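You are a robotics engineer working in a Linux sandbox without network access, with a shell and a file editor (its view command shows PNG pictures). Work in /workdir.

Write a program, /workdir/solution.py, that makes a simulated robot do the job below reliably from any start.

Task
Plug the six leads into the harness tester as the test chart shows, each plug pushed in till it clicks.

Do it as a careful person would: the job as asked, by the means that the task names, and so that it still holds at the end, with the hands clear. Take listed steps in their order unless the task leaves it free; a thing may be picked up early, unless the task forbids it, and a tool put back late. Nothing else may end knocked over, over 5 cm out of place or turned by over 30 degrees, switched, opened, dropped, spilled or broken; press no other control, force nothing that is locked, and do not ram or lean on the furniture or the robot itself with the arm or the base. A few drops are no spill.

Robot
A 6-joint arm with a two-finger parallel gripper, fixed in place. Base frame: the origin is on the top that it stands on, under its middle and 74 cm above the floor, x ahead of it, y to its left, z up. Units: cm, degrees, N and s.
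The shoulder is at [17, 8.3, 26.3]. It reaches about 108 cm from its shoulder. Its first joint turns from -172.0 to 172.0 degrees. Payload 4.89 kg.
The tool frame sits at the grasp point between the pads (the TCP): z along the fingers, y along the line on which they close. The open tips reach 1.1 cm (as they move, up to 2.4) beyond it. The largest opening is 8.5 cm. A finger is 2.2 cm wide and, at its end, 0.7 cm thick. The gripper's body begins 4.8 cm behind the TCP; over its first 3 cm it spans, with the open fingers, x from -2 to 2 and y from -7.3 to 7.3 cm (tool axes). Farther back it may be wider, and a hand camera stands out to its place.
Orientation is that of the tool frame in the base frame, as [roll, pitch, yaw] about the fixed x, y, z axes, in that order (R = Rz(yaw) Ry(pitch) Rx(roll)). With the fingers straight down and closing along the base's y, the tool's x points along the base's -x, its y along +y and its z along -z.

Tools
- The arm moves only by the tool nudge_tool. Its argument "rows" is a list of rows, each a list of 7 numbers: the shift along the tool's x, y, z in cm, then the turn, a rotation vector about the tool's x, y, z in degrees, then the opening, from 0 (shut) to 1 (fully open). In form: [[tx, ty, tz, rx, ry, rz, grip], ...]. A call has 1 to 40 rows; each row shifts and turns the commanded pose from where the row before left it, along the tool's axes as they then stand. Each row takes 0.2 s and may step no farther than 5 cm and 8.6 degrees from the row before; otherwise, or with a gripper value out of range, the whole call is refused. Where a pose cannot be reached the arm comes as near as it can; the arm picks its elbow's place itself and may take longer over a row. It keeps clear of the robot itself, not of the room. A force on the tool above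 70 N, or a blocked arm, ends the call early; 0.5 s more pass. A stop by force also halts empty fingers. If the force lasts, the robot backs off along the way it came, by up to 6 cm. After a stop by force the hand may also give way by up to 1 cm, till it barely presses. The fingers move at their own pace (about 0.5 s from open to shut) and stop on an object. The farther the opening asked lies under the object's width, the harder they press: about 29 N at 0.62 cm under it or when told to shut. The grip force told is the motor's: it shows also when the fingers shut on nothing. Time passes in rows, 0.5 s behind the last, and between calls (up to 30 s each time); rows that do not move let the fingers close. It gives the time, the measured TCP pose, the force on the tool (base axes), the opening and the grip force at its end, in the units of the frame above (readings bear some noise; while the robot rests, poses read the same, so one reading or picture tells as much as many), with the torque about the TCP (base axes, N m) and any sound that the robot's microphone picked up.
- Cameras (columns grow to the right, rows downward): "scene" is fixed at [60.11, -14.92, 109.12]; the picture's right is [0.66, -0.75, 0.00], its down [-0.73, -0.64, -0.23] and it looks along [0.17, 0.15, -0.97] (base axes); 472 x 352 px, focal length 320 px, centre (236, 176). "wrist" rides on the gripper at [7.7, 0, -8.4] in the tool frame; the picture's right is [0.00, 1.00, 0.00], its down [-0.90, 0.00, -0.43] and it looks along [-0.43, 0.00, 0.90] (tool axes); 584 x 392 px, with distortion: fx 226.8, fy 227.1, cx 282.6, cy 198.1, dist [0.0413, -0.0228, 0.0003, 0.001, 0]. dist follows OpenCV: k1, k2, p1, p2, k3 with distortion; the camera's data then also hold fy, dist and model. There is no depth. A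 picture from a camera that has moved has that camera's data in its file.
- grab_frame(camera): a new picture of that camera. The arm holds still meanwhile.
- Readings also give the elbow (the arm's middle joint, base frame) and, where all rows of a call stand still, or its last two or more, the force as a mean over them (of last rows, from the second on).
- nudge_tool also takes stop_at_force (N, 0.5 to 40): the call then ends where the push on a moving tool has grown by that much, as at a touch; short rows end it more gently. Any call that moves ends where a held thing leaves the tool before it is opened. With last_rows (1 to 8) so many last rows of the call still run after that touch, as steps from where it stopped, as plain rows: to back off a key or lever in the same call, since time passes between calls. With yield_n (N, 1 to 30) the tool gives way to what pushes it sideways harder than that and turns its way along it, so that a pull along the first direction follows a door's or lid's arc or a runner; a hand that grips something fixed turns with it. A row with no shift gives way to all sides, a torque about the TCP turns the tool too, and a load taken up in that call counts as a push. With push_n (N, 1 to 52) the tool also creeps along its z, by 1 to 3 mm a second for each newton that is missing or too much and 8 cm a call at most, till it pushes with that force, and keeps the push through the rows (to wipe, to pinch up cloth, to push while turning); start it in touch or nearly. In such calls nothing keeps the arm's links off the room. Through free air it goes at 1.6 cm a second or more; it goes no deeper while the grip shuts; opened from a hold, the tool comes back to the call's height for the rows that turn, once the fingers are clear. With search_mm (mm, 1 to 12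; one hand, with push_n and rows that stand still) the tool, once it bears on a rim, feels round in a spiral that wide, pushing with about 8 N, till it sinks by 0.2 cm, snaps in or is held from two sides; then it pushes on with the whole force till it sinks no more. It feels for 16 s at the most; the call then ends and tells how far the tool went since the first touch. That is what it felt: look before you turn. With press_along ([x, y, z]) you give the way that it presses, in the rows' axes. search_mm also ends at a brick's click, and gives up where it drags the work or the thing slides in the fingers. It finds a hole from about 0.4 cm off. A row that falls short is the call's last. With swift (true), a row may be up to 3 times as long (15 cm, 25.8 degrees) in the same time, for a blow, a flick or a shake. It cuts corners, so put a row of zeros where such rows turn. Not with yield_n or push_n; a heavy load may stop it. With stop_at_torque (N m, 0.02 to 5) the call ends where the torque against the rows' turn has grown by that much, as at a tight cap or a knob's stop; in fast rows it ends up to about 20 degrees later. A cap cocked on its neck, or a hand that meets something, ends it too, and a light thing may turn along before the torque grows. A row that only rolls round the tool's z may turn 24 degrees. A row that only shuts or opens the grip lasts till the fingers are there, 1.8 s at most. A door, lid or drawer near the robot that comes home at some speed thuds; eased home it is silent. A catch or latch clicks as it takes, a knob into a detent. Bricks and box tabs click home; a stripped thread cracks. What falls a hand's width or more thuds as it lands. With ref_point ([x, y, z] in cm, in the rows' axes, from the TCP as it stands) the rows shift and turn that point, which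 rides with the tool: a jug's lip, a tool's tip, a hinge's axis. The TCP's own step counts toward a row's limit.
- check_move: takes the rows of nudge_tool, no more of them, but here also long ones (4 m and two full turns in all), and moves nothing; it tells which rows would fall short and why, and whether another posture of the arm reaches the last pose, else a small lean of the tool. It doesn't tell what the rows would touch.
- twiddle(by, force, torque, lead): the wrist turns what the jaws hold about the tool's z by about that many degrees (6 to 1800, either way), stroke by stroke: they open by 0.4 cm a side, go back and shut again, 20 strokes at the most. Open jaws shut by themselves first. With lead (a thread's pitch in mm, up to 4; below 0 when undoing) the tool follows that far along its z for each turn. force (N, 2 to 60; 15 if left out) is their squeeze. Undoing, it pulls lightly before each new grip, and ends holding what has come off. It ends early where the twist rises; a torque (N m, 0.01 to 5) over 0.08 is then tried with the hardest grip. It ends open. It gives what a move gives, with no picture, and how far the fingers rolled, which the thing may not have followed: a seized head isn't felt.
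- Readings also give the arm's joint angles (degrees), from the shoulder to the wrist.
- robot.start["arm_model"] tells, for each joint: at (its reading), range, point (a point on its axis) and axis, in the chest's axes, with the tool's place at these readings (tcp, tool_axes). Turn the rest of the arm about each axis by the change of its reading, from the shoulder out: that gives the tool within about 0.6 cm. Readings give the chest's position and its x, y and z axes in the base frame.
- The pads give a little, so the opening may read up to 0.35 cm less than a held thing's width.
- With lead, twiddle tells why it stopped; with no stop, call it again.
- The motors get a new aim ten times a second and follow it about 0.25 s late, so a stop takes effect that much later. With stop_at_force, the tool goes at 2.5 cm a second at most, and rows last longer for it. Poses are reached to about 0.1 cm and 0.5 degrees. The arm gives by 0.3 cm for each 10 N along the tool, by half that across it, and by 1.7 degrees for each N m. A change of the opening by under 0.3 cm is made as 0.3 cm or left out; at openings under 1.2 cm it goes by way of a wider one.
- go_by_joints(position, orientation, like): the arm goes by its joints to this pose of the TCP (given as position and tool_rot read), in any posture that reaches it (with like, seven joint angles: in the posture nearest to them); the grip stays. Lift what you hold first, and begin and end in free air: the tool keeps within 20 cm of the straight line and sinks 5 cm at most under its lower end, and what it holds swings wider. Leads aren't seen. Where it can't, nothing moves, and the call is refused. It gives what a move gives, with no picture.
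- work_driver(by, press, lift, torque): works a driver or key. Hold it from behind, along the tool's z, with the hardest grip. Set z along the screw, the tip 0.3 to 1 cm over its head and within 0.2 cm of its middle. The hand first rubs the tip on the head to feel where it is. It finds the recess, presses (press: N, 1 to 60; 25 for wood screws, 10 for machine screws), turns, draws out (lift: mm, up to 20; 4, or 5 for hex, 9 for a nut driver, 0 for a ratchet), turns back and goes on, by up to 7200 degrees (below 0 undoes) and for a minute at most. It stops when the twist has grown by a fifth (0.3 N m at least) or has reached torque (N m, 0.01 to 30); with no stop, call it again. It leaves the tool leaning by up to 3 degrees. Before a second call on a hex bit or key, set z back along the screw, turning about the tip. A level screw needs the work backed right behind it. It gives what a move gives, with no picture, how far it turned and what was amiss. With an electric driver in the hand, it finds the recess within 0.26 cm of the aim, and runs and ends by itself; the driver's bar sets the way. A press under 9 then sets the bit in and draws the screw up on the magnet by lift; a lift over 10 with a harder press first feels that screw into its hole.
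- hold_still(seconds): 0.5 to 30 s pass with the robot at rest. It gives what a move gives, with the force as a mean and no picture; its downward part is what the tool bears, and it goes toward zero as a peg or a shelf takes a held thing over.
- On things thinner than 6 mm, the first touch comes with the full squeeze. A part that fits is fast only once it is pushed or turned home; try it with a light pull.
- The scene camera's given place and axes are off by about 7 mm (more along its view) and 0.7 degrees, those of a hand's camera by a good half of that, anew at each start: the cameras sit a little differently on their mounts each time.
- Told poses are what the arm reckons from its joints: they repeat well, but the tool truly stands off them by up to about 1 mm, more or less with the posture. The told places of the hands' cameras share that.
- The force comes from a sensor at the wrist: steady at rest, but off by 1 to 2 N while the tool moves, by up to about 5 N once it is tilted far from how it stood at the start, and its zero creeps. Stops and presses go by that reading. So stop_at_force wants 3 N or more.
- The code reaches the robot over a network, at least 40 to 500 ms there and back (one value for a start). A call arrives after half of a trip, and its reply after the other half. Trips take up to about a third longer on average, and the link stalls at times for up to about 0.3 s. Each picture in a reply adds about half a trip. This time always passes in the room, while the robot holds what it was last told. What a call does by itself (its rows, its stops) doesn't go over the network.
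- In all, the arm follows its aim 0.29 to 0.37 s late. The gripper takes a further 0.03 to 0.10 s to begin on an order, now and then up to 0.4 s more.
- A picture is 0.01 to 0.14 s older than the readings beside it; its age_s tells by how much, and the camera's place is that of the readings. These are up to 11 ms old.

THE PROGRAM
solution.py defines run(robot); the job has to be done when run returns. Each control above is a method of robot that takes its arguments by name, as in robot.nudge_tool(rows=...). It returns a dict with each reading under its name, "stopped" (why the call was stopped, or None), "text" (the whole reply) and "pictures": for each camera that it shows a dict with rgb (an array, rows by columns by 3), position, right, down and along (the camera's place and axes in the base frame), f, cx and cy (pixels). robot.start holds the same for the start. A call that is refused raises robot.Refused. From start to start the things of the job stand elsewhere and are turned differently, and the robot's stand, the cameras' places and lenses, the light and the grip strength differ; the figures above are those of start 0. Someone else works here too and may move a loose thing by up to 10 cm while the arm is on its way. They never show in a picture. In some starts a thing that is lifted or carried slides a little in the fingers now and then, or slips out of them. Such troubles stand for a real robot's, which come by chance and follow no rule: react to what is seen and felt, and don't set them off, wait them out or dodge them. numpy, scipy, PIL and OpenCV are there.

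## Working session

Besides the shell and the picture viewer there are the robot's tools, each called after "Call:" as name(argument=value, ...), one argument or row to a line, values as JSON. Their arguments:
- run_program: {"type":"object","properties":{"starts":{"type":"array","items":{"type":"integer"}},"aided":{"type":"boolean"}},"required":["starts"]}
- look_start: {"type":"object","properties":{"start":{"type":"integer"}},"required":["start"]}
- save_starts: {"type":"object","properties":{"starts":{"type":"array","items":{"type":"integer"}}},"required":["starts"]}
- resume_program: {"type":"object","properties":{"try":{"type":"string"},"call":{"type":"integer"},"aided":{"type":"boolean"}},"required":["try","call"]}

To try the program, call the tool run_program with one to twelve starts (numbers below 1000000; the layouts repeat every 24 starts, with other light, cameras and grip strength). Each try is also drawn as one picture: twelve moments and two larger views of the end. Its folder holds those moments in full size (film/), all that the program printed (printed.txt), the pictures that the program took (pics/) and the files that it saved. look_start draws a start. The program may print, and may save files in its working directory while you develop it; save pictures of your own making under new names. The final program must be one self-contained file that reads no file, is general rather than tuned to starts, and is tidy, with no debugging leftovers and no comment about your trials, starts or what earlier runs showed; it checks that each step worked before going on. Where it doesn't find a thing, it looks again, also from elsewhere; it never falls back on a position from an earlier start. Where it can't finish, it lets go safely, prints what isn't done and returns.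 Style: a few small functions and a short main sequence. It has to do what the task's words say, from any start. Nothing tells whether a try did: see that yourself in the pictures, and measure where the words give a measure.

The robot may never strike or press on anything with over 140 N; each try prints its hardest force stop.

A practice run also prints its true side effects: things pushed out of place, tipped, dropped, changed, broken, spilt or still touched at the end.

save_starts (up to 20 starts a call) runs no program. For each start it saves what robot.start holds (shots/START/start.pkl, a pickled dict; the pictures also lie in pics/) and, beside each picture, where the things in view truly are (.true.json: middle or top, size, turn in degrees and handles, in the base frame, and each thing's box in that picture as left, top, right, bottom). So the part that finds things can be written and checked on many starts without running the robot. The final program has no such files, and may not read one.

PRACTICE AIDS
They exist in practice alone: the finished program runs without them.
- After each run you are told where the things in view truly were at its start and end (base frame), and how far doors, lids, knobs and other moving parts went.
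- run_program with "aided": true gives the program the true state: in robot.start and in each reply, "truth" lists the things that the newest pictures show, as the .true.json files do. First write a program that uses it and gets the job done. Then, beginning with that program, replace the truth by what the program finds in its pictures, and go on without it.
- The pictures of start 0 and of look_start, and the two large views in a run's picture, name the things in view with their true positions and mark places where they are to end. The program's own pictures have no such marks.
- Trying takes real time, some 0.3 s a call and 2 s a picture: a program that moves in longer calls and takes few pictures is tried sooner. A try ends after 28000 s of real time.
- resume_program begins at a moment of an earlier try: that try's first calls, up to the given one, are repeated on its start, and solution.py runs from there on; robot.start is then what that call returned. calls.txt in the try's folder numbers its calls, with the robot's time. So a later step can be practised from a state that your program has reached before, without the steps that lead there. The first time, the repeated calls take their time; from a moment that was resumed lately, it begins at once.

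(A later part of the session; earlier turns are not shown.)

```bash
cd /workdir && wc -l p1_base.py p2_tester.py p3_see.py p4_bench.py p5_handle.py dev.py main_a.py; cat build.sh final.sh; ls
```

```text
  230 p1_base.py
  125 p2_tester.py
  283 p3_see.py
  169 p4_bench.py
  553 p5_handle.py
   56 dev.py
   44 main_a.py
 1460 total
#!/bin/bash
cd /workdir; cat p1_base.py p2_tester.py p3_see.py p4_bench.py p5_handle.py dev.py ${1:-main_a.py} > solution.py; python -m py_compile solution.py; python -m pyflakes solution.py 2>/dev/null
#!/bin/bash
# tidy build without logging -> solution.py
cd /workdir; for f in p1_base.py p2_tester.py p3_see.py p4_bench.py p5_handle.py main_a.py; do python - $f <<'PY'
import sys,re
s=''.join(l for l in open(sys.argv[1]) if not re.match(r'\s*log\(',l))
print(s.strip('\n')+'\n\n')
PY
done | python -c "import sys;print(sys.stdin.read().rstrip('\n'))" > solution.py; python -m py_compile solution.py; python -m pyflakes solution.py 2>/dev/null; grep -n 'log(\|truth\|feel(' solution.py
__pycache__
build.sh
data.py
dev.py
edge.py
final.sh
find0.py
geo0.py
geo1.py
geo2.py
lg.sh
lib0.py
main_a.py
main_x.py
ms.sh
old
p1_base.py
p2_tester.py
p3_see.py
p4_bench.py
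p5_handle.py
pics
runs
seat.py
shots
sm.sh
sn.sh
solution.py
start0
stats.py
tm.py
tmp
tt.py
tv.py
vf.py
vg.py
vm.py
```

```bash
cd /workdir && cat p1_base.py p2_tester.py
```

```text
"""Plug six leads into the harness tester as its test chart shows.

Lengths are in cm, angles in degrees. Work is planned in the tester's frame: its origin is on the
bench under the middle of the socket face, x runs from A1 to B6, y into the tester and z up.
"""
import contextlib
import functools
import itertools
import re
from dataclasses import dataclass, replace

import cv2
import numpy as np
from scipy.ndimage import gaussian_filter1d, map_coordinates
from scipy.optimize import least_squares
from scipy.spatial.transform import Rotation

CHART = {"red": ("A1", "B2"), "blue": ("A2", "B1"), "yellow": ("A3", "B4"),
         "white": ("A4", "B5"), "orange": ("A5", "B6"), "black": ("A6", "B3")}
COLOUR_OF = {name: colour for colour, names in CHART.items() for name in names}

# The tester: its case, the two blue panels on its face and the sockets.
CASE_HALF, CASE_DEPTH, CASE_TOP = 28.0, 9.0, 10.3
PANEL_X, PANEL_Z = (1.3, 26.7), (2.46, 9.26)
SOCKET_FIRST, SOCKET_PITCH, SOCKET_Z = 3.5, 4.2, 4.65
BENCH_FRONT, BENCH_HALF = -32.0, 50.0

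# A plug, from its middle: y points to the nose.
BODY = np.array(list(itertools.product((-0.96, 0.96), (-1.2, 1.4), (-0.8, 0.8))))
NOSE = np.array(list(itertools.product((-0.7, 0.7), (1.4, 2.25), (-0.5, 0.5))))
BOOT = np.array([(x * r, y, z * r) for y, r in ((-1.2, 0.4), (-2.6, 0.25)) for x in (-1, 1) for z in (-1, 1)])
NOSE_TIP = np.array([0.0, 2.25, 0.0])
PLUG_WIDTH, LYING_Z, SEATED_Y, CABLE_Z, CABLE_LENGTH = 1.9, 0.8, -1.42, 0.25, 39.0
CELL = 0.15

# The arm and its hand.
UPPER_ARM, FOREARM, SIDE_STEP, WRIST_STEP, HAND_LENGTH = 42.5, 39.2, 13.4, 10.0, 24.2
BASE_ROOM = 16.5
FULL_OPEN, TIP, PAD_HALF = 8.5, 2.4, 1.1
CAMERA = np.array([7.7, 0.0, -8.4])
UP = np.array([0.0, 0.0, 1.0])

# Getting about: a height clear of all leads, a pose that every other is reached from, and places to look from.
SAFE_Z, APPROACH, CARRY_Z = 8.5, 6.5, 8.0
HUB = (np.array([0.0, -20.0, 14.0]), np.array([0.0, 0.0, 25.0]))
SURVEY = [(0, -19, 28), (-23, -19, 28), (23, -19, 28), (12, -27, 28), (-12, -27, 28), (-36, -10, 28), (36, -10, 28),
          (-12, -8, 22), (12, -8, 22)]

# The tilts of the hand and the (front, lift) of its fingertips with which a plug may be held.
TILTS = (22, 32, 10, 40, 47)
HOLDS = ((0.85, 0.2), (0.85, 0.5), (0.3, 0.2), (0.3, 0.5))

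# Offsets (x, z, roll) at which a plug is aimed till it enters, and how far a seated plug may seem to stand out.
AIMS = [(0, 0, 0), (0, -0.25, 0), (-0.18, 0, 0), (0.18, 0, 0), (0, 0.27, 0), (0, 0, -4), (0, 0, 4),
        (0, -0.5, 0), (0, 0.55, 0), (0, 0, -8), (0, 0, 8)]
FLUSH = 0.22
ROUNDS = 3


class Trouble(Exception):
    """A step did not work."""


# ---------------------------------------------------------------- geometry

def turn(axes, angles):
    return Rotation.from_euler(axes, angles, degrees=True).as_matrix()


def corners(box):
    return np.array(list(itertools.product(*box)))


def wrap(angle):
    return (angle + 180.0) % 360.0 - 180.0


FINGERS_DOWN = np.array([[0.0, 1.0, 0.0], [1.0, 0.0, 0.0], [0.0, 0.0, -1.0]])


def hand_axes(angles):
    """Tool axes for (heading, roll, tilt); at zero the fingers hang down, camera toward the tester."""
    return turn("ZYX", angles) @ FINGERS_DOWN


def hand_angles(axes, near):
    """The angles for some tool axes, the heading counted within half a turn of a given one."""
    heading, roll, tilt = Rotation.from_matrix(axes @ FINGERS_DOWN.T).as_euler("ZYX", degrees=True)
    return np.array([near + wrap(heading - near), roll, tilt])


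def socket_place(name):
    number = int(name[1])
    side, steps = (-1, 6 - number) if name[0] == "A" else (1, number - 1)
    return np.array([side * (SOCKET_FIRST + SOCKET_PITCH * steps), 0.0, SOCKET_Z])


@dataclass
class View:
    """A picture with its camera's place and axes (right, down, along) in some frame."""
    picture: dict
    place: np.ndarray
    axes: np.ndarray

    @classmethod
    def of(cls, picture, tester=(0, 0, 0), mount=(0,) * 6):
        """The view in the frame of a tester at (x, y, yaw), with the camera mount's error taken out."""
        axes = np.column_stack([picture["right"], picture["down"], picture["along"]])
        place = picture["position"] + axes @ mount[:3] - [tester[0], tester[1], 0]
        back = turn("z", -tester[2])
        return cls(picture, back @ place, back @ axes @ Rotation.from_rotvec(mount[3:], degrees=True).as_matrix())

    def pixels(self, points):
        pic = self.picture
        local = (points - self.place) @ self.axes
        x, y = np.moveaxis(local[..., :2] / np.maximum(local[..., 2:], 1e-3), -1, 0).clip(-3, 3)
        k1, k2, p1, p2, _ = pic.get("dist", np.zeros(5))
        r2 = np.minimum(x * x + y * y, 2.8)
        gain = 1 + k1 * r2 + k2 * r2 * r2
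        return np.stack([pic["f"] * (x * gain + 2 * p1 * x * y + p2 * (r2 + 2 * x * x)) + pic["cx"],
                         pic.get("fy", pic["f"]) * (y * gain + p1 * (r2 + 2 * y * y) + 2 * p2 * x * y) + pic["cy"]], -1)

    def sees(self, points, border=6):
        pixels = self.pixels(points)
        size = np.array(self.picture["rgb"].shape[1::-1])
        return ((pixels > border) & (pixels < size - border)).all(-1)

    def flatten(self, image, xs, ys, z):
        """The image as it falls on the level plane at height z."""
        x, y = np.meshgrid(xs, ys)
        pixels = self.pixels(np.stack([x, y, np.full_like(x, z)], -1)).astype(np.float32)
        return cv2.remap(image, pixels[..., 0], pixels[..., 1], cv2.INTER_LINEAR)


# ---------------------------------------------------------------- the arm

class Arm:
    """Moves and pictures in the tester's frame."""

    def __init__(self, robot):
        self.robot = robot
        self.reply = robot.start
        self.tester = np.zeros(3)
        self.mount = np.zeros(6)
        self.white = np.full(3, 180.0)
        self.hand = None
        self.opening = FULL_OPEN
        self.sounds = []
        self.shoulder = np.add(robot.start["chest position"], robot.start["arm_model"]["point"][0])

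    def pose(self):
        back, joints = turn("z", -self.tester[2]), self.reply["joint angles"]
        place = back @ (np.array(self.reply["position"]) - [*self.tester[:2], 0])
        return place, hand_angles(back @ turn("xyz", self.reply["tool_rot"]), joints[0] + 90 - joints[-1] - self.tester[2])

    def from_shoulder(self, points):
        """Points of the tester's frame as offsets from the shoulder, in the base's axes."""
        return points @ turn("z", self.tester[2]).T + [*self.tester[:2], 0] - self.shoulder

    def in_reach(self, place, angles, margin=0.25):
        """Whether the arm takes this pose in its working posture, neither stretched nor folded too far."""
        axes = turn("z", self.tester[2]) @ hand_axes(angles)
        wrist = self.from_shoulder(place) - HAND_LENGTH * axes[:, 2]
        radius = np.hypot(*wrist[:2])
        if radius < 2 * SIDE_STEP:
            return False
        swing = np.arctan2(wrist[1], wrist[0]) - np.arcsin(SIDE_STEP / radius)
        side = np.array([-np.sin(swing), np.cos(swing), 0.0])
        link = np.cross(axes[:, 2], side)
        link /= np.linalg.norm(link)
        span = np.linalg.norm(wrist - SIDE_STEP * side - WRIST_STEP * link)
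        last_joint = np.degrees(np.arctan2(link @ axes[:, 1], -link @ axes[:, 0]))
        unwound = np.degrees(swing) + 90 - self.tester[2] - angles[0]
        return 17.5 < span < UPPER_ARM + FOREARM - margin and abs(unwound + wrap(last_joint - unwound)) < 171

    def rows(self, path, step=4.0, swing=7.0):
        """Rows that lead from the present pose through the (place, angles) poses of a path."""
        place, angles = self.pose()
        rows = []
        for goal, goal_angles in path:
            shift, change = np.subtract(goal, place), np.subtract(goal_angles, angles)
            count = int(np.ceil(max(np.linalg.norm(shift) / step, np.abs(change).sum() / swing, 1e-6)))
            for _ in range(count):
                axes = hand_axes(angles)
                place, angles = place + shift / count, angles + change / count
                spin = Rotation.from_matrix(axes.T @ hand_axes(angles)).as_rotvec(degrees=True)
                rows.append([*(axes.T @ shift / count).tolist(), *spin.tolist(), self.opening / FULL_OPEN])
        return rows

    def call(self, control, **arguments):
        """Use one of the robot's controls, and note the clicks of plugs going in and coming out."""
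        try:
            reply = getattr(self.robot, control)(**arguments)
        except self.robot.Refused as refusal:
            raise Trouble(f"a call was refused: {refusal}") from refusal
        self.sounds += re.findall("snap|pop", " ".join(re.findall("heard:.*", reply["text"])))
        return reply

    def can_follow(self, path):
        return "would fall short" not in self.call("check_move", rows=self.rows(path, 8.0, 16.0)[:40])["text"]

    def move(self, *path, step=4.0, force=None):
        """Follow a path. With a force limit, say whether it got to the end; else it has to get there."""
        rows = self.rows(path, step)
        limit = {"stop_at_force": force} if force else {}
        for first in range(0, len(rows), 40):
            self.reply = self.call("nudge_tool", rows=rows[first:first + 40], **limit)
            if self.reply["stopped"]:
                break
        place, angles = self.pose()
        arrived = np.linalg.norm(place - path[-1][0]) < 0.8 and abs(wrap(angles - path[-1][1])).max() < 3
        if not force and not arrived:
            raise Trouble("the arm did not get to a pose")
        return arrived and not self.reply["stopped"]

    def shift(self, offset, **options):
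        place, angles = self.pose()
        return self.move((place + offset, angles), **options)

    def grip(self, opening):
        self.opening = opening
        self.reply = self.call("nudge_tool", rows=[[0, 0, 0, 0, 0, 0, opening / FULL_OPEN]])
        return self.reply["grip_width"]

    def picture(self, camera="wrist"):
        return self.call("grab_frame", camera=camera)["pictures"][camera]

    def look(self):
        return View.of(self.picture(), self.tester, self.mount)

# ---------------------------------------------------------------- finding the tester

def spot_tester(view, xs, ys, yaws):
    """The best (score, pose) for a pale case top over blue panels, with green bench before them."""
    rgb = view.picture["rgb"].astype(np.float32) + 8
    red, green, blue = np.moveaxis(rgb, -1, 0)
    pale = np.float32((rgb.min(2) > 0.72 * rgb.max(2)) & (green > 90))
    bench = np.float32((green > 1.35 * red) & (green > 1.05 * blue))
    panel = np.float32((blue > 1.25 * red) & (blue > 0.97 * green))
    top = view.flatten(pale - bench - panel, xs, ys, CASE_TOP)
    floor = view.flatten(bench - pale, xs, ys, 0.0)
    face = view.flatten(panel, xs, ys, 4.0) + view.flatten(panel, xs, ys, 6.0)
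    parts = ((top, 1.0, (0, CASE_HALF), (0, CASE_DEPTH)), (top, -0.3, (CASE_HALF + 1, CASE_HALF + 4), (0, CASE_DEPTH)),
             (floor, 0.5, (0, CASE_HALF), (-8, -1)), (face, 0.7, PANEL_X, (-0.6, 0.6)))
    grid = np.stack(np.meshgrid(*[np.arange(-34.0, 35.0)] * 2), -1)
    best = (-np.inf, None)
    for yaw in yaws:
        x, y = np.moveaxis(grid @ turn("z", yaw)[:2, :2], -1, 0)
        score = 0
        for image, weight, (x0, x1), (y0, y1) in parts:
            kernel = np.float32((abs(x) >= x0) & (abs(x) <= x1) & (y >= y0) & (y <= y1))
            score = score + weight * cv2.filter2D(image, -1, kernel / kernel.sum(), borderType=cv2.BORDER_CONSTANT)
        row, column = np.unravel_index(score.argmax(), score.shape)
        if score[row, column] > best[0]:
            best = (score[row, column], np.array([xs[column], ys[row], yaw]))
    return best


def search_tester(picture, near=None):
    """The tester's rough pose in the base frame, or None."""
    view = View.of(picture)
    if near is None:
        span = np.arange(-130.0, 130.0)
        near = spot_tester(view, span, span, np.arange(-60.0, 300.0, 6.0))[1]
    span = np.arange(-45.0, 46.0)
    score, pose = spot_tester(view, near[0] + span, near[1] + span, near[2] + np.arange(-8.0, 8.5))
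    return np.array([*pose[:2], wrap(pose[2])]) if score > 1.7 else None


def panel_outline():
    """Points on the outlines of the blue panels, and their outward normals."""
    marks = []
    for side in (-1, 1):
        for x in np.linspace(PANEL_X[0] + 0.8, PANEL_X[1] - 0.8, 24):
            marks += [(side * x, 0, PANEL_Z[0], 0, 0, -1), (side * x, 0, PANEL_Z[1], 0, 0, 1)]
        for z in np.linspace(PANEL_Z[0] + 0.7, PANEL_Z[1] - 0.7, 10):
            marks += [(side * PANEL_X[0], 0, z, -side, 0, 0), (side * PANEL_X[1], 0, z, side, 0, 0)]
    return np.hsplit(np.array(marks, float), 2)


def panel_edges(view, reach):
    """Where the outline truly lies in a view: its points, their pixels and the edges' normals."""
    points, outward = panel_outline()
    pixels = view.pixels(points)
    normals = (view.pixels(points + 0.05 * np.cross(outward, [0, 1, 0])) - pixels)[:, ::-1] * [1, -1]
    normals /= np.linalg.norm(normals, axis=1, keepdims=True) + 1e-9
    scale = (normals * (view.pixels(points + 0.05 * outward) - pixels)).sum(1) / 0.05
    normals *= np.sign(scale)[:, None]
    steps = np.arange(-reach, reach + 0.01, 0.1)
    line = pixels[:, None] + steps[:, None] * normals[:, None]
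    red = cv2.GaussianBlur(view.picture["rgb"][..., 0].astype(np.float32), (0, 0), 0.7 if reach < 5 else 1.5)
    rise = np.gradient(map_coordinates(red, [line[..., 1], line[..., 0]], order=3, mode="nearest"), 0.1, axis=1)
    good = (rise.max(1) > 8) & (abs(scale) > 2.5) & view.sees(points, 8)
    return points[good], (pixels + steps[rise.argmax(1), None] * normals)[good], normals[good]


def fit_tester(arm, pictures):
    """Fit the tester's pose and the camera mount's error to the panel outlines; gives the share that fits."""
    guess = np.r_[arm.tester, arm.mount]
    for reach in (12, 8, 4, 2):
        edges = [panel_edges(View.of(p, guess[:3], guess[3:]), reach) for p in pictures]

        def misses(x):
            off = [((View.of(p, x[:3], x[3:]).pixels(points) - pixels) * normals).sum(1)
                   for p, (points, pixels, normals) in zip(pictures, edges)]
            return np.concatenate(off + [0.3 * x[3:]] * 25)

        fit = least_squares(misses, guess, loss="cauchy", f_scale=reach / 4)
        guess = fit.x
    arm.tester, arm.mount = guess[:3], guess[3:]
    off = fit.fun[:-6 * 25]
    return (abs(off) < 1).sum() / max(len(off), 60 * len(pictures))


def rough_tester(arm):
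    """Look for the tester with the scene camera and the hand's camera, turning the hand between looks."""
    pictures = list(arm.robot.start["pictures"].values())
    for heading in (45, 0, -45, 135, 180, None):
        for picture in pictures:
            pose = search_tester(picture)
            if pose is not None:
                return pose
        if heading is not None:
            place = arm.pose()[0]
            arm.move(([*place[:2], 45.0], (heading, 0, 20)))
            pictures = [arm.picture("scene"), arm.picture()]
    raise Trouble("the tester was not found")


def calibrate(arm):
    """Measure the tester and the camera's mount from several views of the socket face."""
    arm.tester = rough_tester(arm)
    place, angles = arm.pose()
    arm.move(([np.clip(place[0], -15, 10), min(place[1], -18), place[2]], angles), ([0, -24, 22], (0, 0, 50)))
    pictures = [arm.picture()]
    pose = search_tester(pictures[0], arm.tester)
    if pose is not None:
        arm.tester = pose
    if fit_tester(arm, pictures) < 0.5:
        raise Trouble("the tester's face was not recognised")
    top = np.array([[x, 2.0, CASE_TOP] for x in range(-24, 25)])
    columns, rows = View.of(pictures[0], arm.tester, arm.mount).pixels(top).round().astype(int).T
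    arm.white = np.median(pictures[0]["rgb"][rows, columns], axis=0)
    for pose in (([-12, -13, 9], (-30, 0, 55)), ([-16, -12, 8], (0, 0, 25)), ([-2, -12, 8], (35, 0, 35)),
                 ([2, -13, 8], (0, 0, 65)), ([8, -12, 8], (-35, 0, 35)), ([18, -12, 8], (0, 0, 25))):
        if arm.in_reach(*pose) and arm.can_follow([pose]):
            arm.move(pose)
            pictures.append(arm.picture())
            share = fit_tester(arm, pictures)
    if len(pictures) < 4 or share < 0.7:
        raise Trouble("the tester could not be measured")
    arm.hand = own_hand(pictures, arm.white)
    arm.move(HUB)
```

```bash
cd /workdir && cat p3_see.py p4_bench.py
```

```text
# ---------------------------------------------------------------- finding plugs

@dataclass
class Plug:
    """A plug's middle and its (heading, roll, pitch); at zero it lies flat, nose toward the tester."""
    colour: str
    place: np.ndarray
    angles: np.ndarray
    match: float = 0.0

    @property
    def axes(self):
        return turn("ZYX", self.angles)

    def points(self, local):
        return self.place + np.asarray(local) @ self.axes.T


def colour_masks(rgb, white):
    """Which pixels show the bench, a plug's pale nose, and each lead's colour."""
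    rgb = cv2.GaussianBlur(np.float32(rgb * 200.0 / white), (0, 0), 0.6)
    hue, strength, value = np.moveaxis(cv2.cvtColor(rgb, cv2.COLOR_RGB2HSV), -1, 0)
    green = rgb[..., 1] - rgb[..., 0]
    teal = (hue > 120) & (hue < 192)
    green /= max(np.median(np.append(green[teal & (green > 25)], 55.0)), 35.0)
    vivid = (strength > 0.42) & (value > 28)
    return {"bench": teal & (green > 0.4) & (strength > 0.27),
            "nose": (strength < 0.27) & (value > 100),
            "white": (strength < 0.25) & (value > 68),
            "black": (green <= 0.4) & (value < 100) & (strength * value < 30) & (green > -0.25),
            "red": vivid & ((hue > 330) | (hue < 15)), "orange": vivid & (hue >= 15) & (hue < 37),
            "yellow": vivid & (hue >= 37) & (hue < 85), "blue": vivid & (hue > 198) & (hue < 250) & (strength * value > 30)}


def own_hand(pictures, white):
    """The pixels that the open hand covers: low in the picture, and never the bench."""
    free = np.any([colour_masks(p["rgb"], white)["bench"] for p in pictures], axis=0)
    free[:len(free) // 2] = True
    hand = cv2.morphologyEx(np.uint8(~free), cv2.MORPH_OPEN, np.ones((5, 5)))
    return cv2.dilate(hand, np.ones((9, 9))) > 0


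def cover(pixels, grid, bloom=0.0):
    """How far each point of a grid lies inside the hull of some pixels, from 0 to 1."""
    hull = pixels[cv2.convexHull(np.float32(pixels), returnPoints=False)[:, 0]]
    normals = (np.roll(hull, -1, 0) - hull)[:, ::-1] * [1, -1]
    normals /= np.linalg.norm(normals, axis=1, keepdims=True) + 1e-9
    outside = (normals @ grid.T - (hull * normals).sum(1)[:, None]).max(0)
    return np.clip(0.5 + (bloom - outside) / 2, 0, 1)


class Sight:
    """A view sorted by colour. What the hand, the tester and seated plugs cover is left out."""

    def __init__(self, view, white, hidden, seated=()):
        self.view = view
        pic = view.picture
        self.grid = np.stack(np.meshgrid(*map(np.arange, pic["rgb"].shape[1::-1])), -1).astype(float)
        lens = np.array([[pic["f"], 0, pic["cx"]], [0, pic["fy"], pic["cy"]], [0, 0, 1]])
        flat = cv2.undistortPoints(self.grid.reshape(-1, 1, 2), lens, np.array(pic["dist"])).reshape(self.grid.shape)
        rays = np.dstack([flat, np.ones(flat.shape[:2])]) @ view.axes.T
        front = view.place[1] - view.place[2] * rays[..., 1] / np.minimum(rays[..., 2], -1e-3)
        shown = ~hidden & (front > BENCH_FRONT) & (front < 20) & ((flat ** 2).sum(-1) < 2.2)
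        boxes = [((-CASE_HALF - 0.4, -0.15, -1), (CASE_HALF + 0.4, 25, CASE_TOP + 0.3))]
        boxes += [(socket_place(name) - [1.2, 2.9, 1.1], socket_place(name) + [1.2, 0, 1.1]) for name in seated]
        for box in boxes:
            ends = [(np.array(corner) - view.place) / (rays + 1e-9) for corner in box]
            shown &= np.minimum(*ends).max(-1).clip(0) >= np.maximum(*ends).min(-1)
        masks = colour_masks(pic["rgb"], white)
        masks.update(shown=shown, clutter=~masks["bench"])
        self.masks = {name: cv2.GaussianBlur(np.float32(mask & shown), (0, 0), 0.7) for name, mask in masks.items()}

    def shows(self, name, points):
        """How much of a mask lies in line with each point."""
        pixels = self.view.pixels(points)
        return map_coordinates(self.masks[name], [pixels[..., 1], pixels[..., 0]], order=1)


class Patch:
    """The pixels of a sight around a plug, to compare poses of that plug with."""

    def __init__(self, sight, plug):
        self.view = view = sight.view
        middle = view.pixels(plug.place)
        half = 3.2 * view.picture["f"] / max((plug.place - view.place) @ view.axes[:, 2], 4.0)
        (left, top), (right, bottom) = np.maximum([middle - half, middle + half], 0).astype(int)
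        step = 1 + int(half > 45)
        window = np.s_[top:bottom:step, left:right:step]
        self.grid = sight.grid[window].reshape(-1, 2)
        self.body, self.nose, bench, shown = (sight.masks[name][window].ravel()
                                              for name in (plug.colour, "nose", "bench", "shown"))
        self.weight = np.maximum(np.minimum(self.body + self.nose + bench, 1), 0.25) * (shown > 0.9)
        self.pale = plug.colour == "white"

    def draw(self, plug, bloom):
        """How much the plug's body and its nose would cover each pixel."""
        body, boot, nose = (cover(self.view.pixels(plug.points(part)), self.grid, bloom) for part in (BODY, BOOT, NOSE))
        body = np.maximum(body, boot)
        if self.pale:
            return np.maximum(body, nose), self.nose
        if (self.view.place - plug.place) @ plug.axes[:, 1] > NOSE[0, 1]:
            return body * (1 - nose), nose
        return body, nose * (1 - body)

    def misses(self, plug, bloom):
        body, nose = self.draw(plug, bloom)
        return np.r_[self.weight * (body - self.body), 0.7 * self.weight * (nose - self.nose)]

    def match(self, plug, bloom):
        """About 0.9 where a plug lies just so, and under 0.5 where none does."""
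        body, nose = self.draw(plug, bloom)
        near = cover(self.view.pixels(plug.points(corners(((-1.3, 1.3), (-2.2, 2.7), (-0.8, 0.8))))), self.grid)
        wrong = near * (abs(body - self.body) + 1.5 * np.maximum(nose - self.nose, 0))
        return (self.weight * (body - wrong)).sum() / max(body.sum(), 30.0)


def fit_plug(sights, plug, free=("across", "along", "heading")):
    """Fit the named coordinates of a plug, and the pictures' bloom, to its outline in the sights."""
    patches = [Patch(sight, plug) for sight in sights]
    names = ("across", "along", "up", "heading", "roll", "pitch")
    spread = np.diag([1, 1, 1, 30, 30, 30.0])[[names.index(name) for name in free]]

    def moved(change):
        shift, swing = np.split(change[1:] @ spread, 2)
        return Plug(plug.colour, plug.points(shift), wrap(plug.angles + swing)), np.tanh(3 * change[0]) * ("up" in free)

    def misses(change):
        return np.concatenate([patch.misses(*moved(change)) for patch in patches] + [3 * change])

    fitted, bloom = moved(least_squares(misses, np.zeros(len(free) + 1), xtol=3e-3, ftol=2e-4, max_nfev=20).x)
    fitted.match = np.mean([patch.match(fitted, bloom) for patch in patches])
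    return fitted


@functools.lru_cache
def plug_stencils(heading):
    """Weights for a lead's colour and for pale pixels that add up to 1 over a plug lying with this heading."""
    grid = np.stack(np.meshgrid(*[np.arange(-24, 25) * CELL] * 2), -1) @ turn("z", heading)[:2, :2]
    x, y = abs(grid[..., 0]), grid[..., 1]
    body, nose = (x < 0.95) & (y > -1.2) & (y < 1.4), (x < 0.7) & (y > 1.5) & (y < 2.25)
    boot = (x < 0.3) & (y > -3.2) & (y < -1.2)
    bare = ((x > 0.6) & (x < 1.2) & (y > -2.8) & (y < -1.7)) | ((x < 0.7) & (y > 2.7) & (y < 3.3))
    own = 0.55 * body / body.sum() + 0.2 * boot / boot.sum() - 0.3 * bare / bare.sum()
    return np.float32(own), np.float32(0.25 * nose / nose.sum())


def guess_plugs(sight, colour, near, span):
    """Rough poses of up to four plugs within some span of a place."""
    xs, ys = np.array(near)[:2, None] + np.arange(-span - 3.6, span + 3.6, CELL)
    own = sight.view.flatten(sight.masks[colour], xs, ys, 1.2)
    rows, columns = np.nonzero(cv2.GaussianBlur(own, (0, 0), 0.6 / CELL)[24:-24, 24:-24] > 0.5)
    if not len(rows):
        return []
    xs, ys = xs[columns.min():columns.max() + 49], ys[rows.min():rows.max() + 49]
    flats = [sight.view.flatten(sight.masks[name], xs, ys, 1.2) for name in (colour, "nose")]
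    headings = np.arange(-180, 180, 15)
    scores = np.array([sum(cv2.matchTemplate(flat, stencil, cv2.TM_CCORR)
                           for flat, stencil in zip(flats, plug_stencils(heading))) for heading in headings])
    heading, y, x = np.meshgrid(headings, ys[24:-24], xs[24:-24], indexing="ij")
    guesses = []
    while len(guesses) < 4 and scores.max() > 0.5:
        at = np.unravel_index(scores.argmax(), scores.shape)
        guesses.append(Plug(colour, np.array([x[at], y[at], LYING_Z]), np.array([heading[at], 0.0, 0.0]), scores[at]))
        apart = np.hypot(x[0] - x[at], y[0] - y[at])
        scores[(apart < 1.4) & (abs(wrap(headings - heading[at])) < 100)[:, None, None]] = 0
        if guesses[-1].match > 0.85 and colour != "white":
            scores[:, apart < 1.4] = 0
    return guesses


def find_plugs(sight, colour):
    """The plugs of one colour that a sight shows on the bench."""
    guesses = guess_plugs(sight, colour, sight.view.place, 30.0)
    return distinct([fit_plug([sight], guess) for guess in guesses if abs(guess.place[0]) < BENCH_HALF])


def measure_plug(sights, plug):
    """A plug from close sights: lying flat, or raised and leaning where that fits clearly better."""
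    guesses = [(guess, sight.view.place) for sight in sights for guess in guess_plugs(sight, plug.colour, plug.place, 2.2)]
    flats = distinct([fit_plug(sights, guess) for guess in [plug] + [guess for guess, _ in guesses]])
    flats = sorted(flats, key=lambda flat: np.linalg.norm(flat.place - plug.place) - 3 * flat.match)[:1]
    if not flats or flats[0].match < 0.6:
        patches = [Patch(sight, plug) for sight in sights]
        lifted = [Plug(plug.colour, guess.place + rise * (eye - guess.place) / (eye[2] - LYING_Z), guess.angles)
                  for guess, eye in guesses for rise in np.arange(0, 4.1, 0.5)]
        start = max(lifted + flats, key=lambda guess: sum(patch.match(guess, 0) for patch in patches), default=plug)
    else:
        start = flats[0]
    leaning = fit_plug(sights, start, ("across", "along", "up", "heading", "roll", "pitch"))
    leaning.angles[1] *= abs(leaning.angles[1]) > 15
    leaning.place[2] = max(leaning.place[2] - 0.1, LYING_Z)
    is_raised = leaning.place[2] > LYING_Z + 0.3 or leaning.angles[1] != 0 or not -4.5 < leaning.angles[2] < 9
    return leaning if not flats or is_raised and leaning.match > flats[0].match + 0.02 else flats[0]


def distinct(plugs):
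    """The best of some finds that are not the same plug, the clearest first."""
    kept = []
    for plug in sorted(plugs, key=lambda plug: -plug.match):
        if plug.match > 0.4 and all(np.linalg.norm(plug.place - other.place) > 1.6 for other in kept):
            kept.append(plug)
    return kept


def socket_gap(sights, socket):
    """How far the rear edge of the plug in a socket lies behind that of a seated one, or None where it is empty."""
    gaps = np.arange(-0.85, 0.86, 0.03)
    top = [[(x, SEATED_Y + BODY[0, 1] - gap, 0.8) for x in np.linspace(-1.3, 1.3, 27)] for gap in gaps]
    seen = np.min([sight.shows(COLOUR_OF[socket], socket_place(socket) + top) for sight in sights], axis=0).mean(1)
    body = seen[:15].mean()
    return gaps[15:][np.argmax(np.r_[seen[15:-1], 0] < 0.7 * body)] if body > 0.4 else None


def trace_cable(sights, plug, length):
    """Points a centimetre apart on the cable behind a plug, each with its heading and how well it shows."""
    point = np.array([*plug.points([0, -2.2, 0])[:2], CABLE_Z])
    heading, bend, trail = plug.angles[0] + 180, 0.0, []
    for _ in range(length):
        bends = np.arange(-40.0, 41.0, 4.0)
        ways = np.radians(heading + bends[:, None] * np.linspace(1, 1.4, 8))
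        ahead = point + np.cumsum(0.25 * np.stack([-np.sin(ways), np.cos(ways), 0 * ways], -1), axis=1)
        seen = sum(s.shows(plug.colour, ahead) + 0.3 * s.shows("clutter", ahead) for s in sights)
        seen /= 1.3 * np.maximum(sum(s.shows("shown", ahead) for s in sights), 1)
        best = np.argmax(gaussian_filter1d(seen.mean(1), 1.5) - 0.002 * abs(bends - 0.6 * bend))
        point, bend = ahead[best, 3], bends[best]
        heading += bend
        trail.append((point, heading, seen[best, 2:5].mean()))
        if len(trail) > 4 and max(step[2] for step in trail[-5:]) < 0.35:
            break
    while trail and trail[-1][2] < 0.6:
        trail.pop()
    return trail


def clutter(sights, points, but=None):
    """The share of the points at which something may be, other than the lead of one colour."""
    bare = np.max([s.shows("bench", points) + (s.shows(but, points) if but else 0) for s in sights], axis=0)
    return np.mean(np.max([s.shows("clutter", points) for s in sights], axis=0) * np.clip(1 - bare, 0, 1))


def lying_on(sights, plug):
    """The colours of the leads that cross over a plug or the near half of its cable."""
    line = np.array([plug.points([0, y, 0.8]) for y in (1.0, -1.0)] + [step[0] for step in trace_cable(sights, plug, 20)])
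    points = np.concatenate([np.linspace(*pair, 8) for pair in zip(line, line[1:])])
    nearest = np.argmax([s.shows("shown", points) / np.linalg.norm(points - s.view.place, axis=1) for s in sights], axis=0)
    shows = {colour: np.choose(nearest, [s.shows(colour, points) for s in sights]) for colour in CHART}
    return {colour for colour in CHART if ((shows[colour] > 0.7) & (shows[plug.colour] < 0.2)).sum() > 1}


def other_leads(sights, points, colour):
    """The share of the points at which all sights show the same lead of another colour."""
    return np.max([np.min([s.shows(other, points) for s in sights], axis=0) for other in CHART if other != colour], axis=0).mean()


def is_straddled(sight, plug):
    """Whether another lead runs lengthwise over a plug. A white plug's own shadows come out black."""
    top = plug.points(lattice(((-0.8, 0.8), (-1.0, 0.6), (0.8, 0.8)), (17, 5, 1))).reshape(17, 5, 3)
    shares = [(sight.shows(other, top) * (1 - sight.shows(plug.colour, top))).mean(0).min() for other in CHART]
    return max(shares) > (0.11 if plug.colour == "white" else 0.06)


@functools.lru_cache
def cable_stencil(heading):
    """Weights for a lead's colour that add up to 1 over a piece of cable with this heading."""
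    x, y = np.moveaxis(abs(np.stack(np.meshgrid(*[np.arange(-10, 11) * CELL] * 2), -1) @ turn("z", heading)[:2, :2]), -1, 0)
    line, flanks = (x < 0.16) & (y < 1.2), (x > 0.55) & (x < 0.85) & (y < 1.2)
    return np.float32(line / line.sum() - flanks / flanks.sum())


def cable_pieces(sights, colour):
    """Points about a centimetre apart at which the sights agree on a lead's cable, each with the cable's heading."""
    xs, ys = np.arange(-BENCH_HALF, BENCH_HALF, CELL), np.arange(BENCH_FRONT, 3, CELL)
    finds = []
    for z in np.arange(CABLE_Z, SOCKET_Z, 0.7):
        own, shown = (sum(s.view.flatten(s.masks[name], xs, ys, z) for s in sights) for name in (colour, "shown"))
        for heading in range(0, 180, 12):
            scores = cv2.filter2D(own / np.maximum(shown, 2), -1, cable_stencil(heading)) - 0.03 * z
            finds += [(scores[row, column], xs[column], ys[row], z, heading) for row, column in np.argwhere(scores > 0.55)]
    finds, pieces = np.array(sorted(finds)).reshape(-1, 5), []
    while len(finds):
        pieces.append((finds[-1, 1:4], finds[-1, 4]))
        finds = finds[np.linalg.norm(finds[:, 1:3] - finds[-1, 1:3], axis=1) > 0.9]
    return pieces
# ---------------------------------------------------------------- getting about and looking

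def lattice(box, counts):
    return np.array(list(itertools.product(*(np.linspace(*side, count) for side, count in zip(box, counts)))))


def both_sides(points):
    return np.vstack([points, points * [1, -1, 1]])


def raised(pose, height):
    return pose[0] + height * UP, pose[1]


def slack(colour, place):
    """How much cable is to spare when a lead runs from one of its sockets by way of some place to the other."""
    return CABLE_LENGTH - sum(np.linalg.norm(place - socket_place(name) + [0, 4, 0]) for name in CHART[colour])


@functools.lru_cache
def hand_points(opening):
    """Points that fill the fingers, their links, the gripper's body and the camera, in the tool frame."""
    gap = opening / 2
    tip = TIP - 1.3 * (opening / FULL_OPEN) ** 2.5
    boxes = (((-1.1, 1.1), (gap, gap + 0.75), (0.5, tip)), ((-1.1, 1.1), (gap, gap + 1.3), (-2.7, 0.5)),
             ((-1.9, 1.9), (0, min(gap + 3.2, 7.3)), (-4.8, -2.7)), ((-2, 2), (0, min(gap + 4.8, 7.3)), (-7.8, -4.8)),
             ((-4, 4), (0, 6), (-22, -7.8)), ((4, 10.2), (0, 2.5), (-12, -6.5)))
    return both_sides(np.vstack([lattice(box, (3, 4, 4)) for box in boxes]))


class Bench:
    """The work place: what is plugged in, where the hand may go, and what the camera finds."""

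    def __init__(self, arm):
        self.arm = arm
        self.seated = set()
        self.last_seen = {}
        self.mirages = []
        self.entries = []
        self.chance = np.random.default_rng(0)
        self.hub = {name: arm.reply[reading] for name, reading in
                    (("position", "position"), ("orientation", "tool_rot"), ("like", "joint angles"))}

    def open_sockets(self, colour):
        return [name for name in CHART[colour] if name not in self.seated]

    def loops_around(self, place):
        """The finished leads that hang around a place or close by it."""
        return [colour for colour in CHART if not self.open_sockets(colour) and slack(colour, place) > -2.5]

    def strains(self, start, end):
        """Whether a move would draw taut a finished lead that hangs around its start."""
        return any(slack(colour, end) < min(slack(colour, start) - 0.3, 1.0) for colour in self.loops_around(start))

    def is_free(self, place, angles, opening, ignore_seated=False):
        """Whether the hand reaches this pose, clear of the robot, the bench, the tester, its chart and seated plugs."""
        points = place + hand_points(opening) @ hand_axes(angles).T
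        if not self.arm.in_reach(place, angles) or np.hypot(*self.arm.from_shoulder(points).T[:2]).min() < BASE_ROOM:
            return False
        boxes = [((-CASE_HALF - 0.6, -0.4, 0), (CASE_HALF + 0.6, 25, CASE_TOP + 0.6)), ((-18, 8, 0), (18, 25, 60))]
        boxes += [(socket_place(name) - [half, length, half], socket_place(name) + [half, 0, half])
                  for name in self.seated for half, length in ((1.15, 2.8), (0.55, 5.0)) if not ignore_seated]
        return points[:, 2].min() > 0 and not any(((points > low) & (points < high)).all(1).any() for low, high in boxes)

    def is_open_way(self, path, opening, ignore_seated=False):
        """Whether the hand is free all along a path of poses."""
        for start, end in zip(path, path[1:]):
            start, end = np.concatenate(start), np.concatenate(end)
            count = int(max(np.linalg.norm((end - start)[:3]) / 2, abs(end - start)[3:].max() / 8)) + 2
            if not all(self.is_free(*np.split(pose, 2), opening, ignore_seated) for pose in np.linspace(start, end, count)[1:]):
                return False
        return True

    def can_take(self, grasp, ignore_seated=False):
        way = grasp.way_in()
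        return self.is_free(*way[0], grasp.opening) and self.is_open_way(way, grasp.opening, ignore_seated)

    def times_tried(self, grasp):
        """How often the fingers have already come down as they would for this grasp."""
        place, angles = grasp.way_in()[2]
        return sum(np.linalg.norm(place - old[0]) < 0.6 and abs(angles - old[1]).max() < 6 for old in self.entries)

    def travel(self, goal, opening):
        """Bring the empty hand to a pose above everything on the bench."""
        arm, start = self.arm, self.arm.pose()
        arm.opening = opening
        for between in ([], [HUB], [raised(start, 8), HUB], [raised(start, 8), HUB, raised(goal, 8)]):
            if self.is_open_way([start, *between, goal], opening):
                return arm.move(*between, goal)
        raise Trouble("there is no way to a pose")

    def go_home(self):
        """Bring the hand back to the hub; from an awkward posture, by the joints."""
        try:
            self.travel(HUB, FULL_OPEN)
        except Trouble:
            self.arm.shift(8 * UP, force=15)
            self.arm.reply = self.arm.call("go_by_joints", **self.hub)

    def look_from(self, camera, at_sockets=False):
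        """A sight straight down from this camera place, or from the nearest one that the arm reaches."""
        inward = np.array([-camera[0], -18 - camera[1], 0]) / max(np.hypot(camera[0], 18 + camera[1]), 1)
        for step in range(0, 30, 2):
            for angles in ((0, 0, 25), (0, -15, 25), (0, 15, 25), (0, 0, 40)):
                pose = camera + step * inward - hand_axes(angles) @ CAMERA, angles
                if self.is_free(*pose, FULL_OPEN):
                    self.travel(pose, FULL_OPEN)
                    return Sight(self.arm.look(), self.arm.white, self.arm.hand, () if at_sockets else self.seated)
        raise Trouble("there is no place to look from")

    def loose_plugs(self, colour, finds):
        """The likeliest of some finds, as many as the lead has loose plugs, and noted for the next search."""
        def belief(plug):
            return plug.match - 0.15 * sum(np.linalg.norm(plug.place - place) < 2 for place in self.mirages)

        plugs = sorted(distinct(finds), key=belief, reverse=True)[:len(self.open_sockets(colour))]
        if plugs:
            self.last_seen[colour] = np.mean([plug.place for plug in plugs], axis=0)
        return plugs, len(plugs) == len(self.open_sockets(colour)) and belief(plugs[-1]) > 0.68

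    def find(self, colour):
        """The loose plugs of one colour; looks from place to place till it is sure of all of them or has been to all."""
        near, finds = self.last_seen.get(colour, HUB[0]), []
        first = (near[0], min(near[1] - 3, -8), 27)
        for camera in [first] + sorted(SURVEY, key=lambda camera: abs(camera[0] - first[0])):
            finds += find_plugs(self.look_from(np.array(camera, float)), colour)
            plugs, sure = self.loose_plugs(colour, finds)
            if sure:
                break
        return plugs

    def survey(self, colours):
        """The loose plugs that a sweep along the bench shows, by colour, and its sights."""
        side = 1 if self.arm.pose()[0][0] < 0 else -1
        sights = [self.look_from(np.array(camera, float)) for camera in sorted(SURVEY[:3])[::side]]
        return {colour: self.loose_plugs(colour, sum((find_plugs(sight, colour) for sight in sights), []))[0]
                for colour in colours}, sights

    def inspect(self, rough):
        """Measure a plug from both of its sides; gives the plug and the two sights."""
        across = turn("z", rough.angles[0])[:, 0]
        above = np.array([rough.place[0], min(rough.place[1] - 2, -4.5 - 6.5 * abs(across[1])), 20.0])
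        sights = [self.look_from(above + side * 6.5 * across) for side in (1, -1)]
        plug = measure_plug(sights, rough)
        if plug.match < 0.6:
            self.mirages.append(rough.place)
        if plug.match < 0.35:
            raise Trouble(f"the {plug.colour} plug is no longer there")
        return plug, sights

    def look_behind(self, plug):
        """Two wide sights of the bench behind a plug and toward the front."""
        behind = plug.points([0, -8, 0])
        middle = np.array([0.85 * behind[0], (behind[1] - 20) / 2, 26.0])
        return [self.look_from(middle + [side, 0, 0]) for side in (-5, 5)]

    def look_at_sockets(self, names):
        """By socket, how far the plug that sticks in it stands out from its seat; empty ones are left out."""
        sights, gaps = {}, {}
        for name in sorted(names, key=lambda name: socket_place(name)[0]):
            stations = sorted(sorted((-28, -18, -9, 0, 9, 18, 28), key=lambda x: abs(x - socket_place(name)[0]))[:2])
            for x in stations:
                sights[x] = sights.get(x) or self.look_from(np.array([x, -2.5, 19.0]), at_sockets=True)
            gap = socket_gap([sights[x] for x in stations], name)
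            log("socket", name, gap and round(gap, 2), truth_near(self, Plug(COLOUR_OF[name], socket_place(name) + [0, SEATED_Y, 0], np.zeros(3))))
            if gap is not None:
                gaps[name] = gap
        return gaps
```

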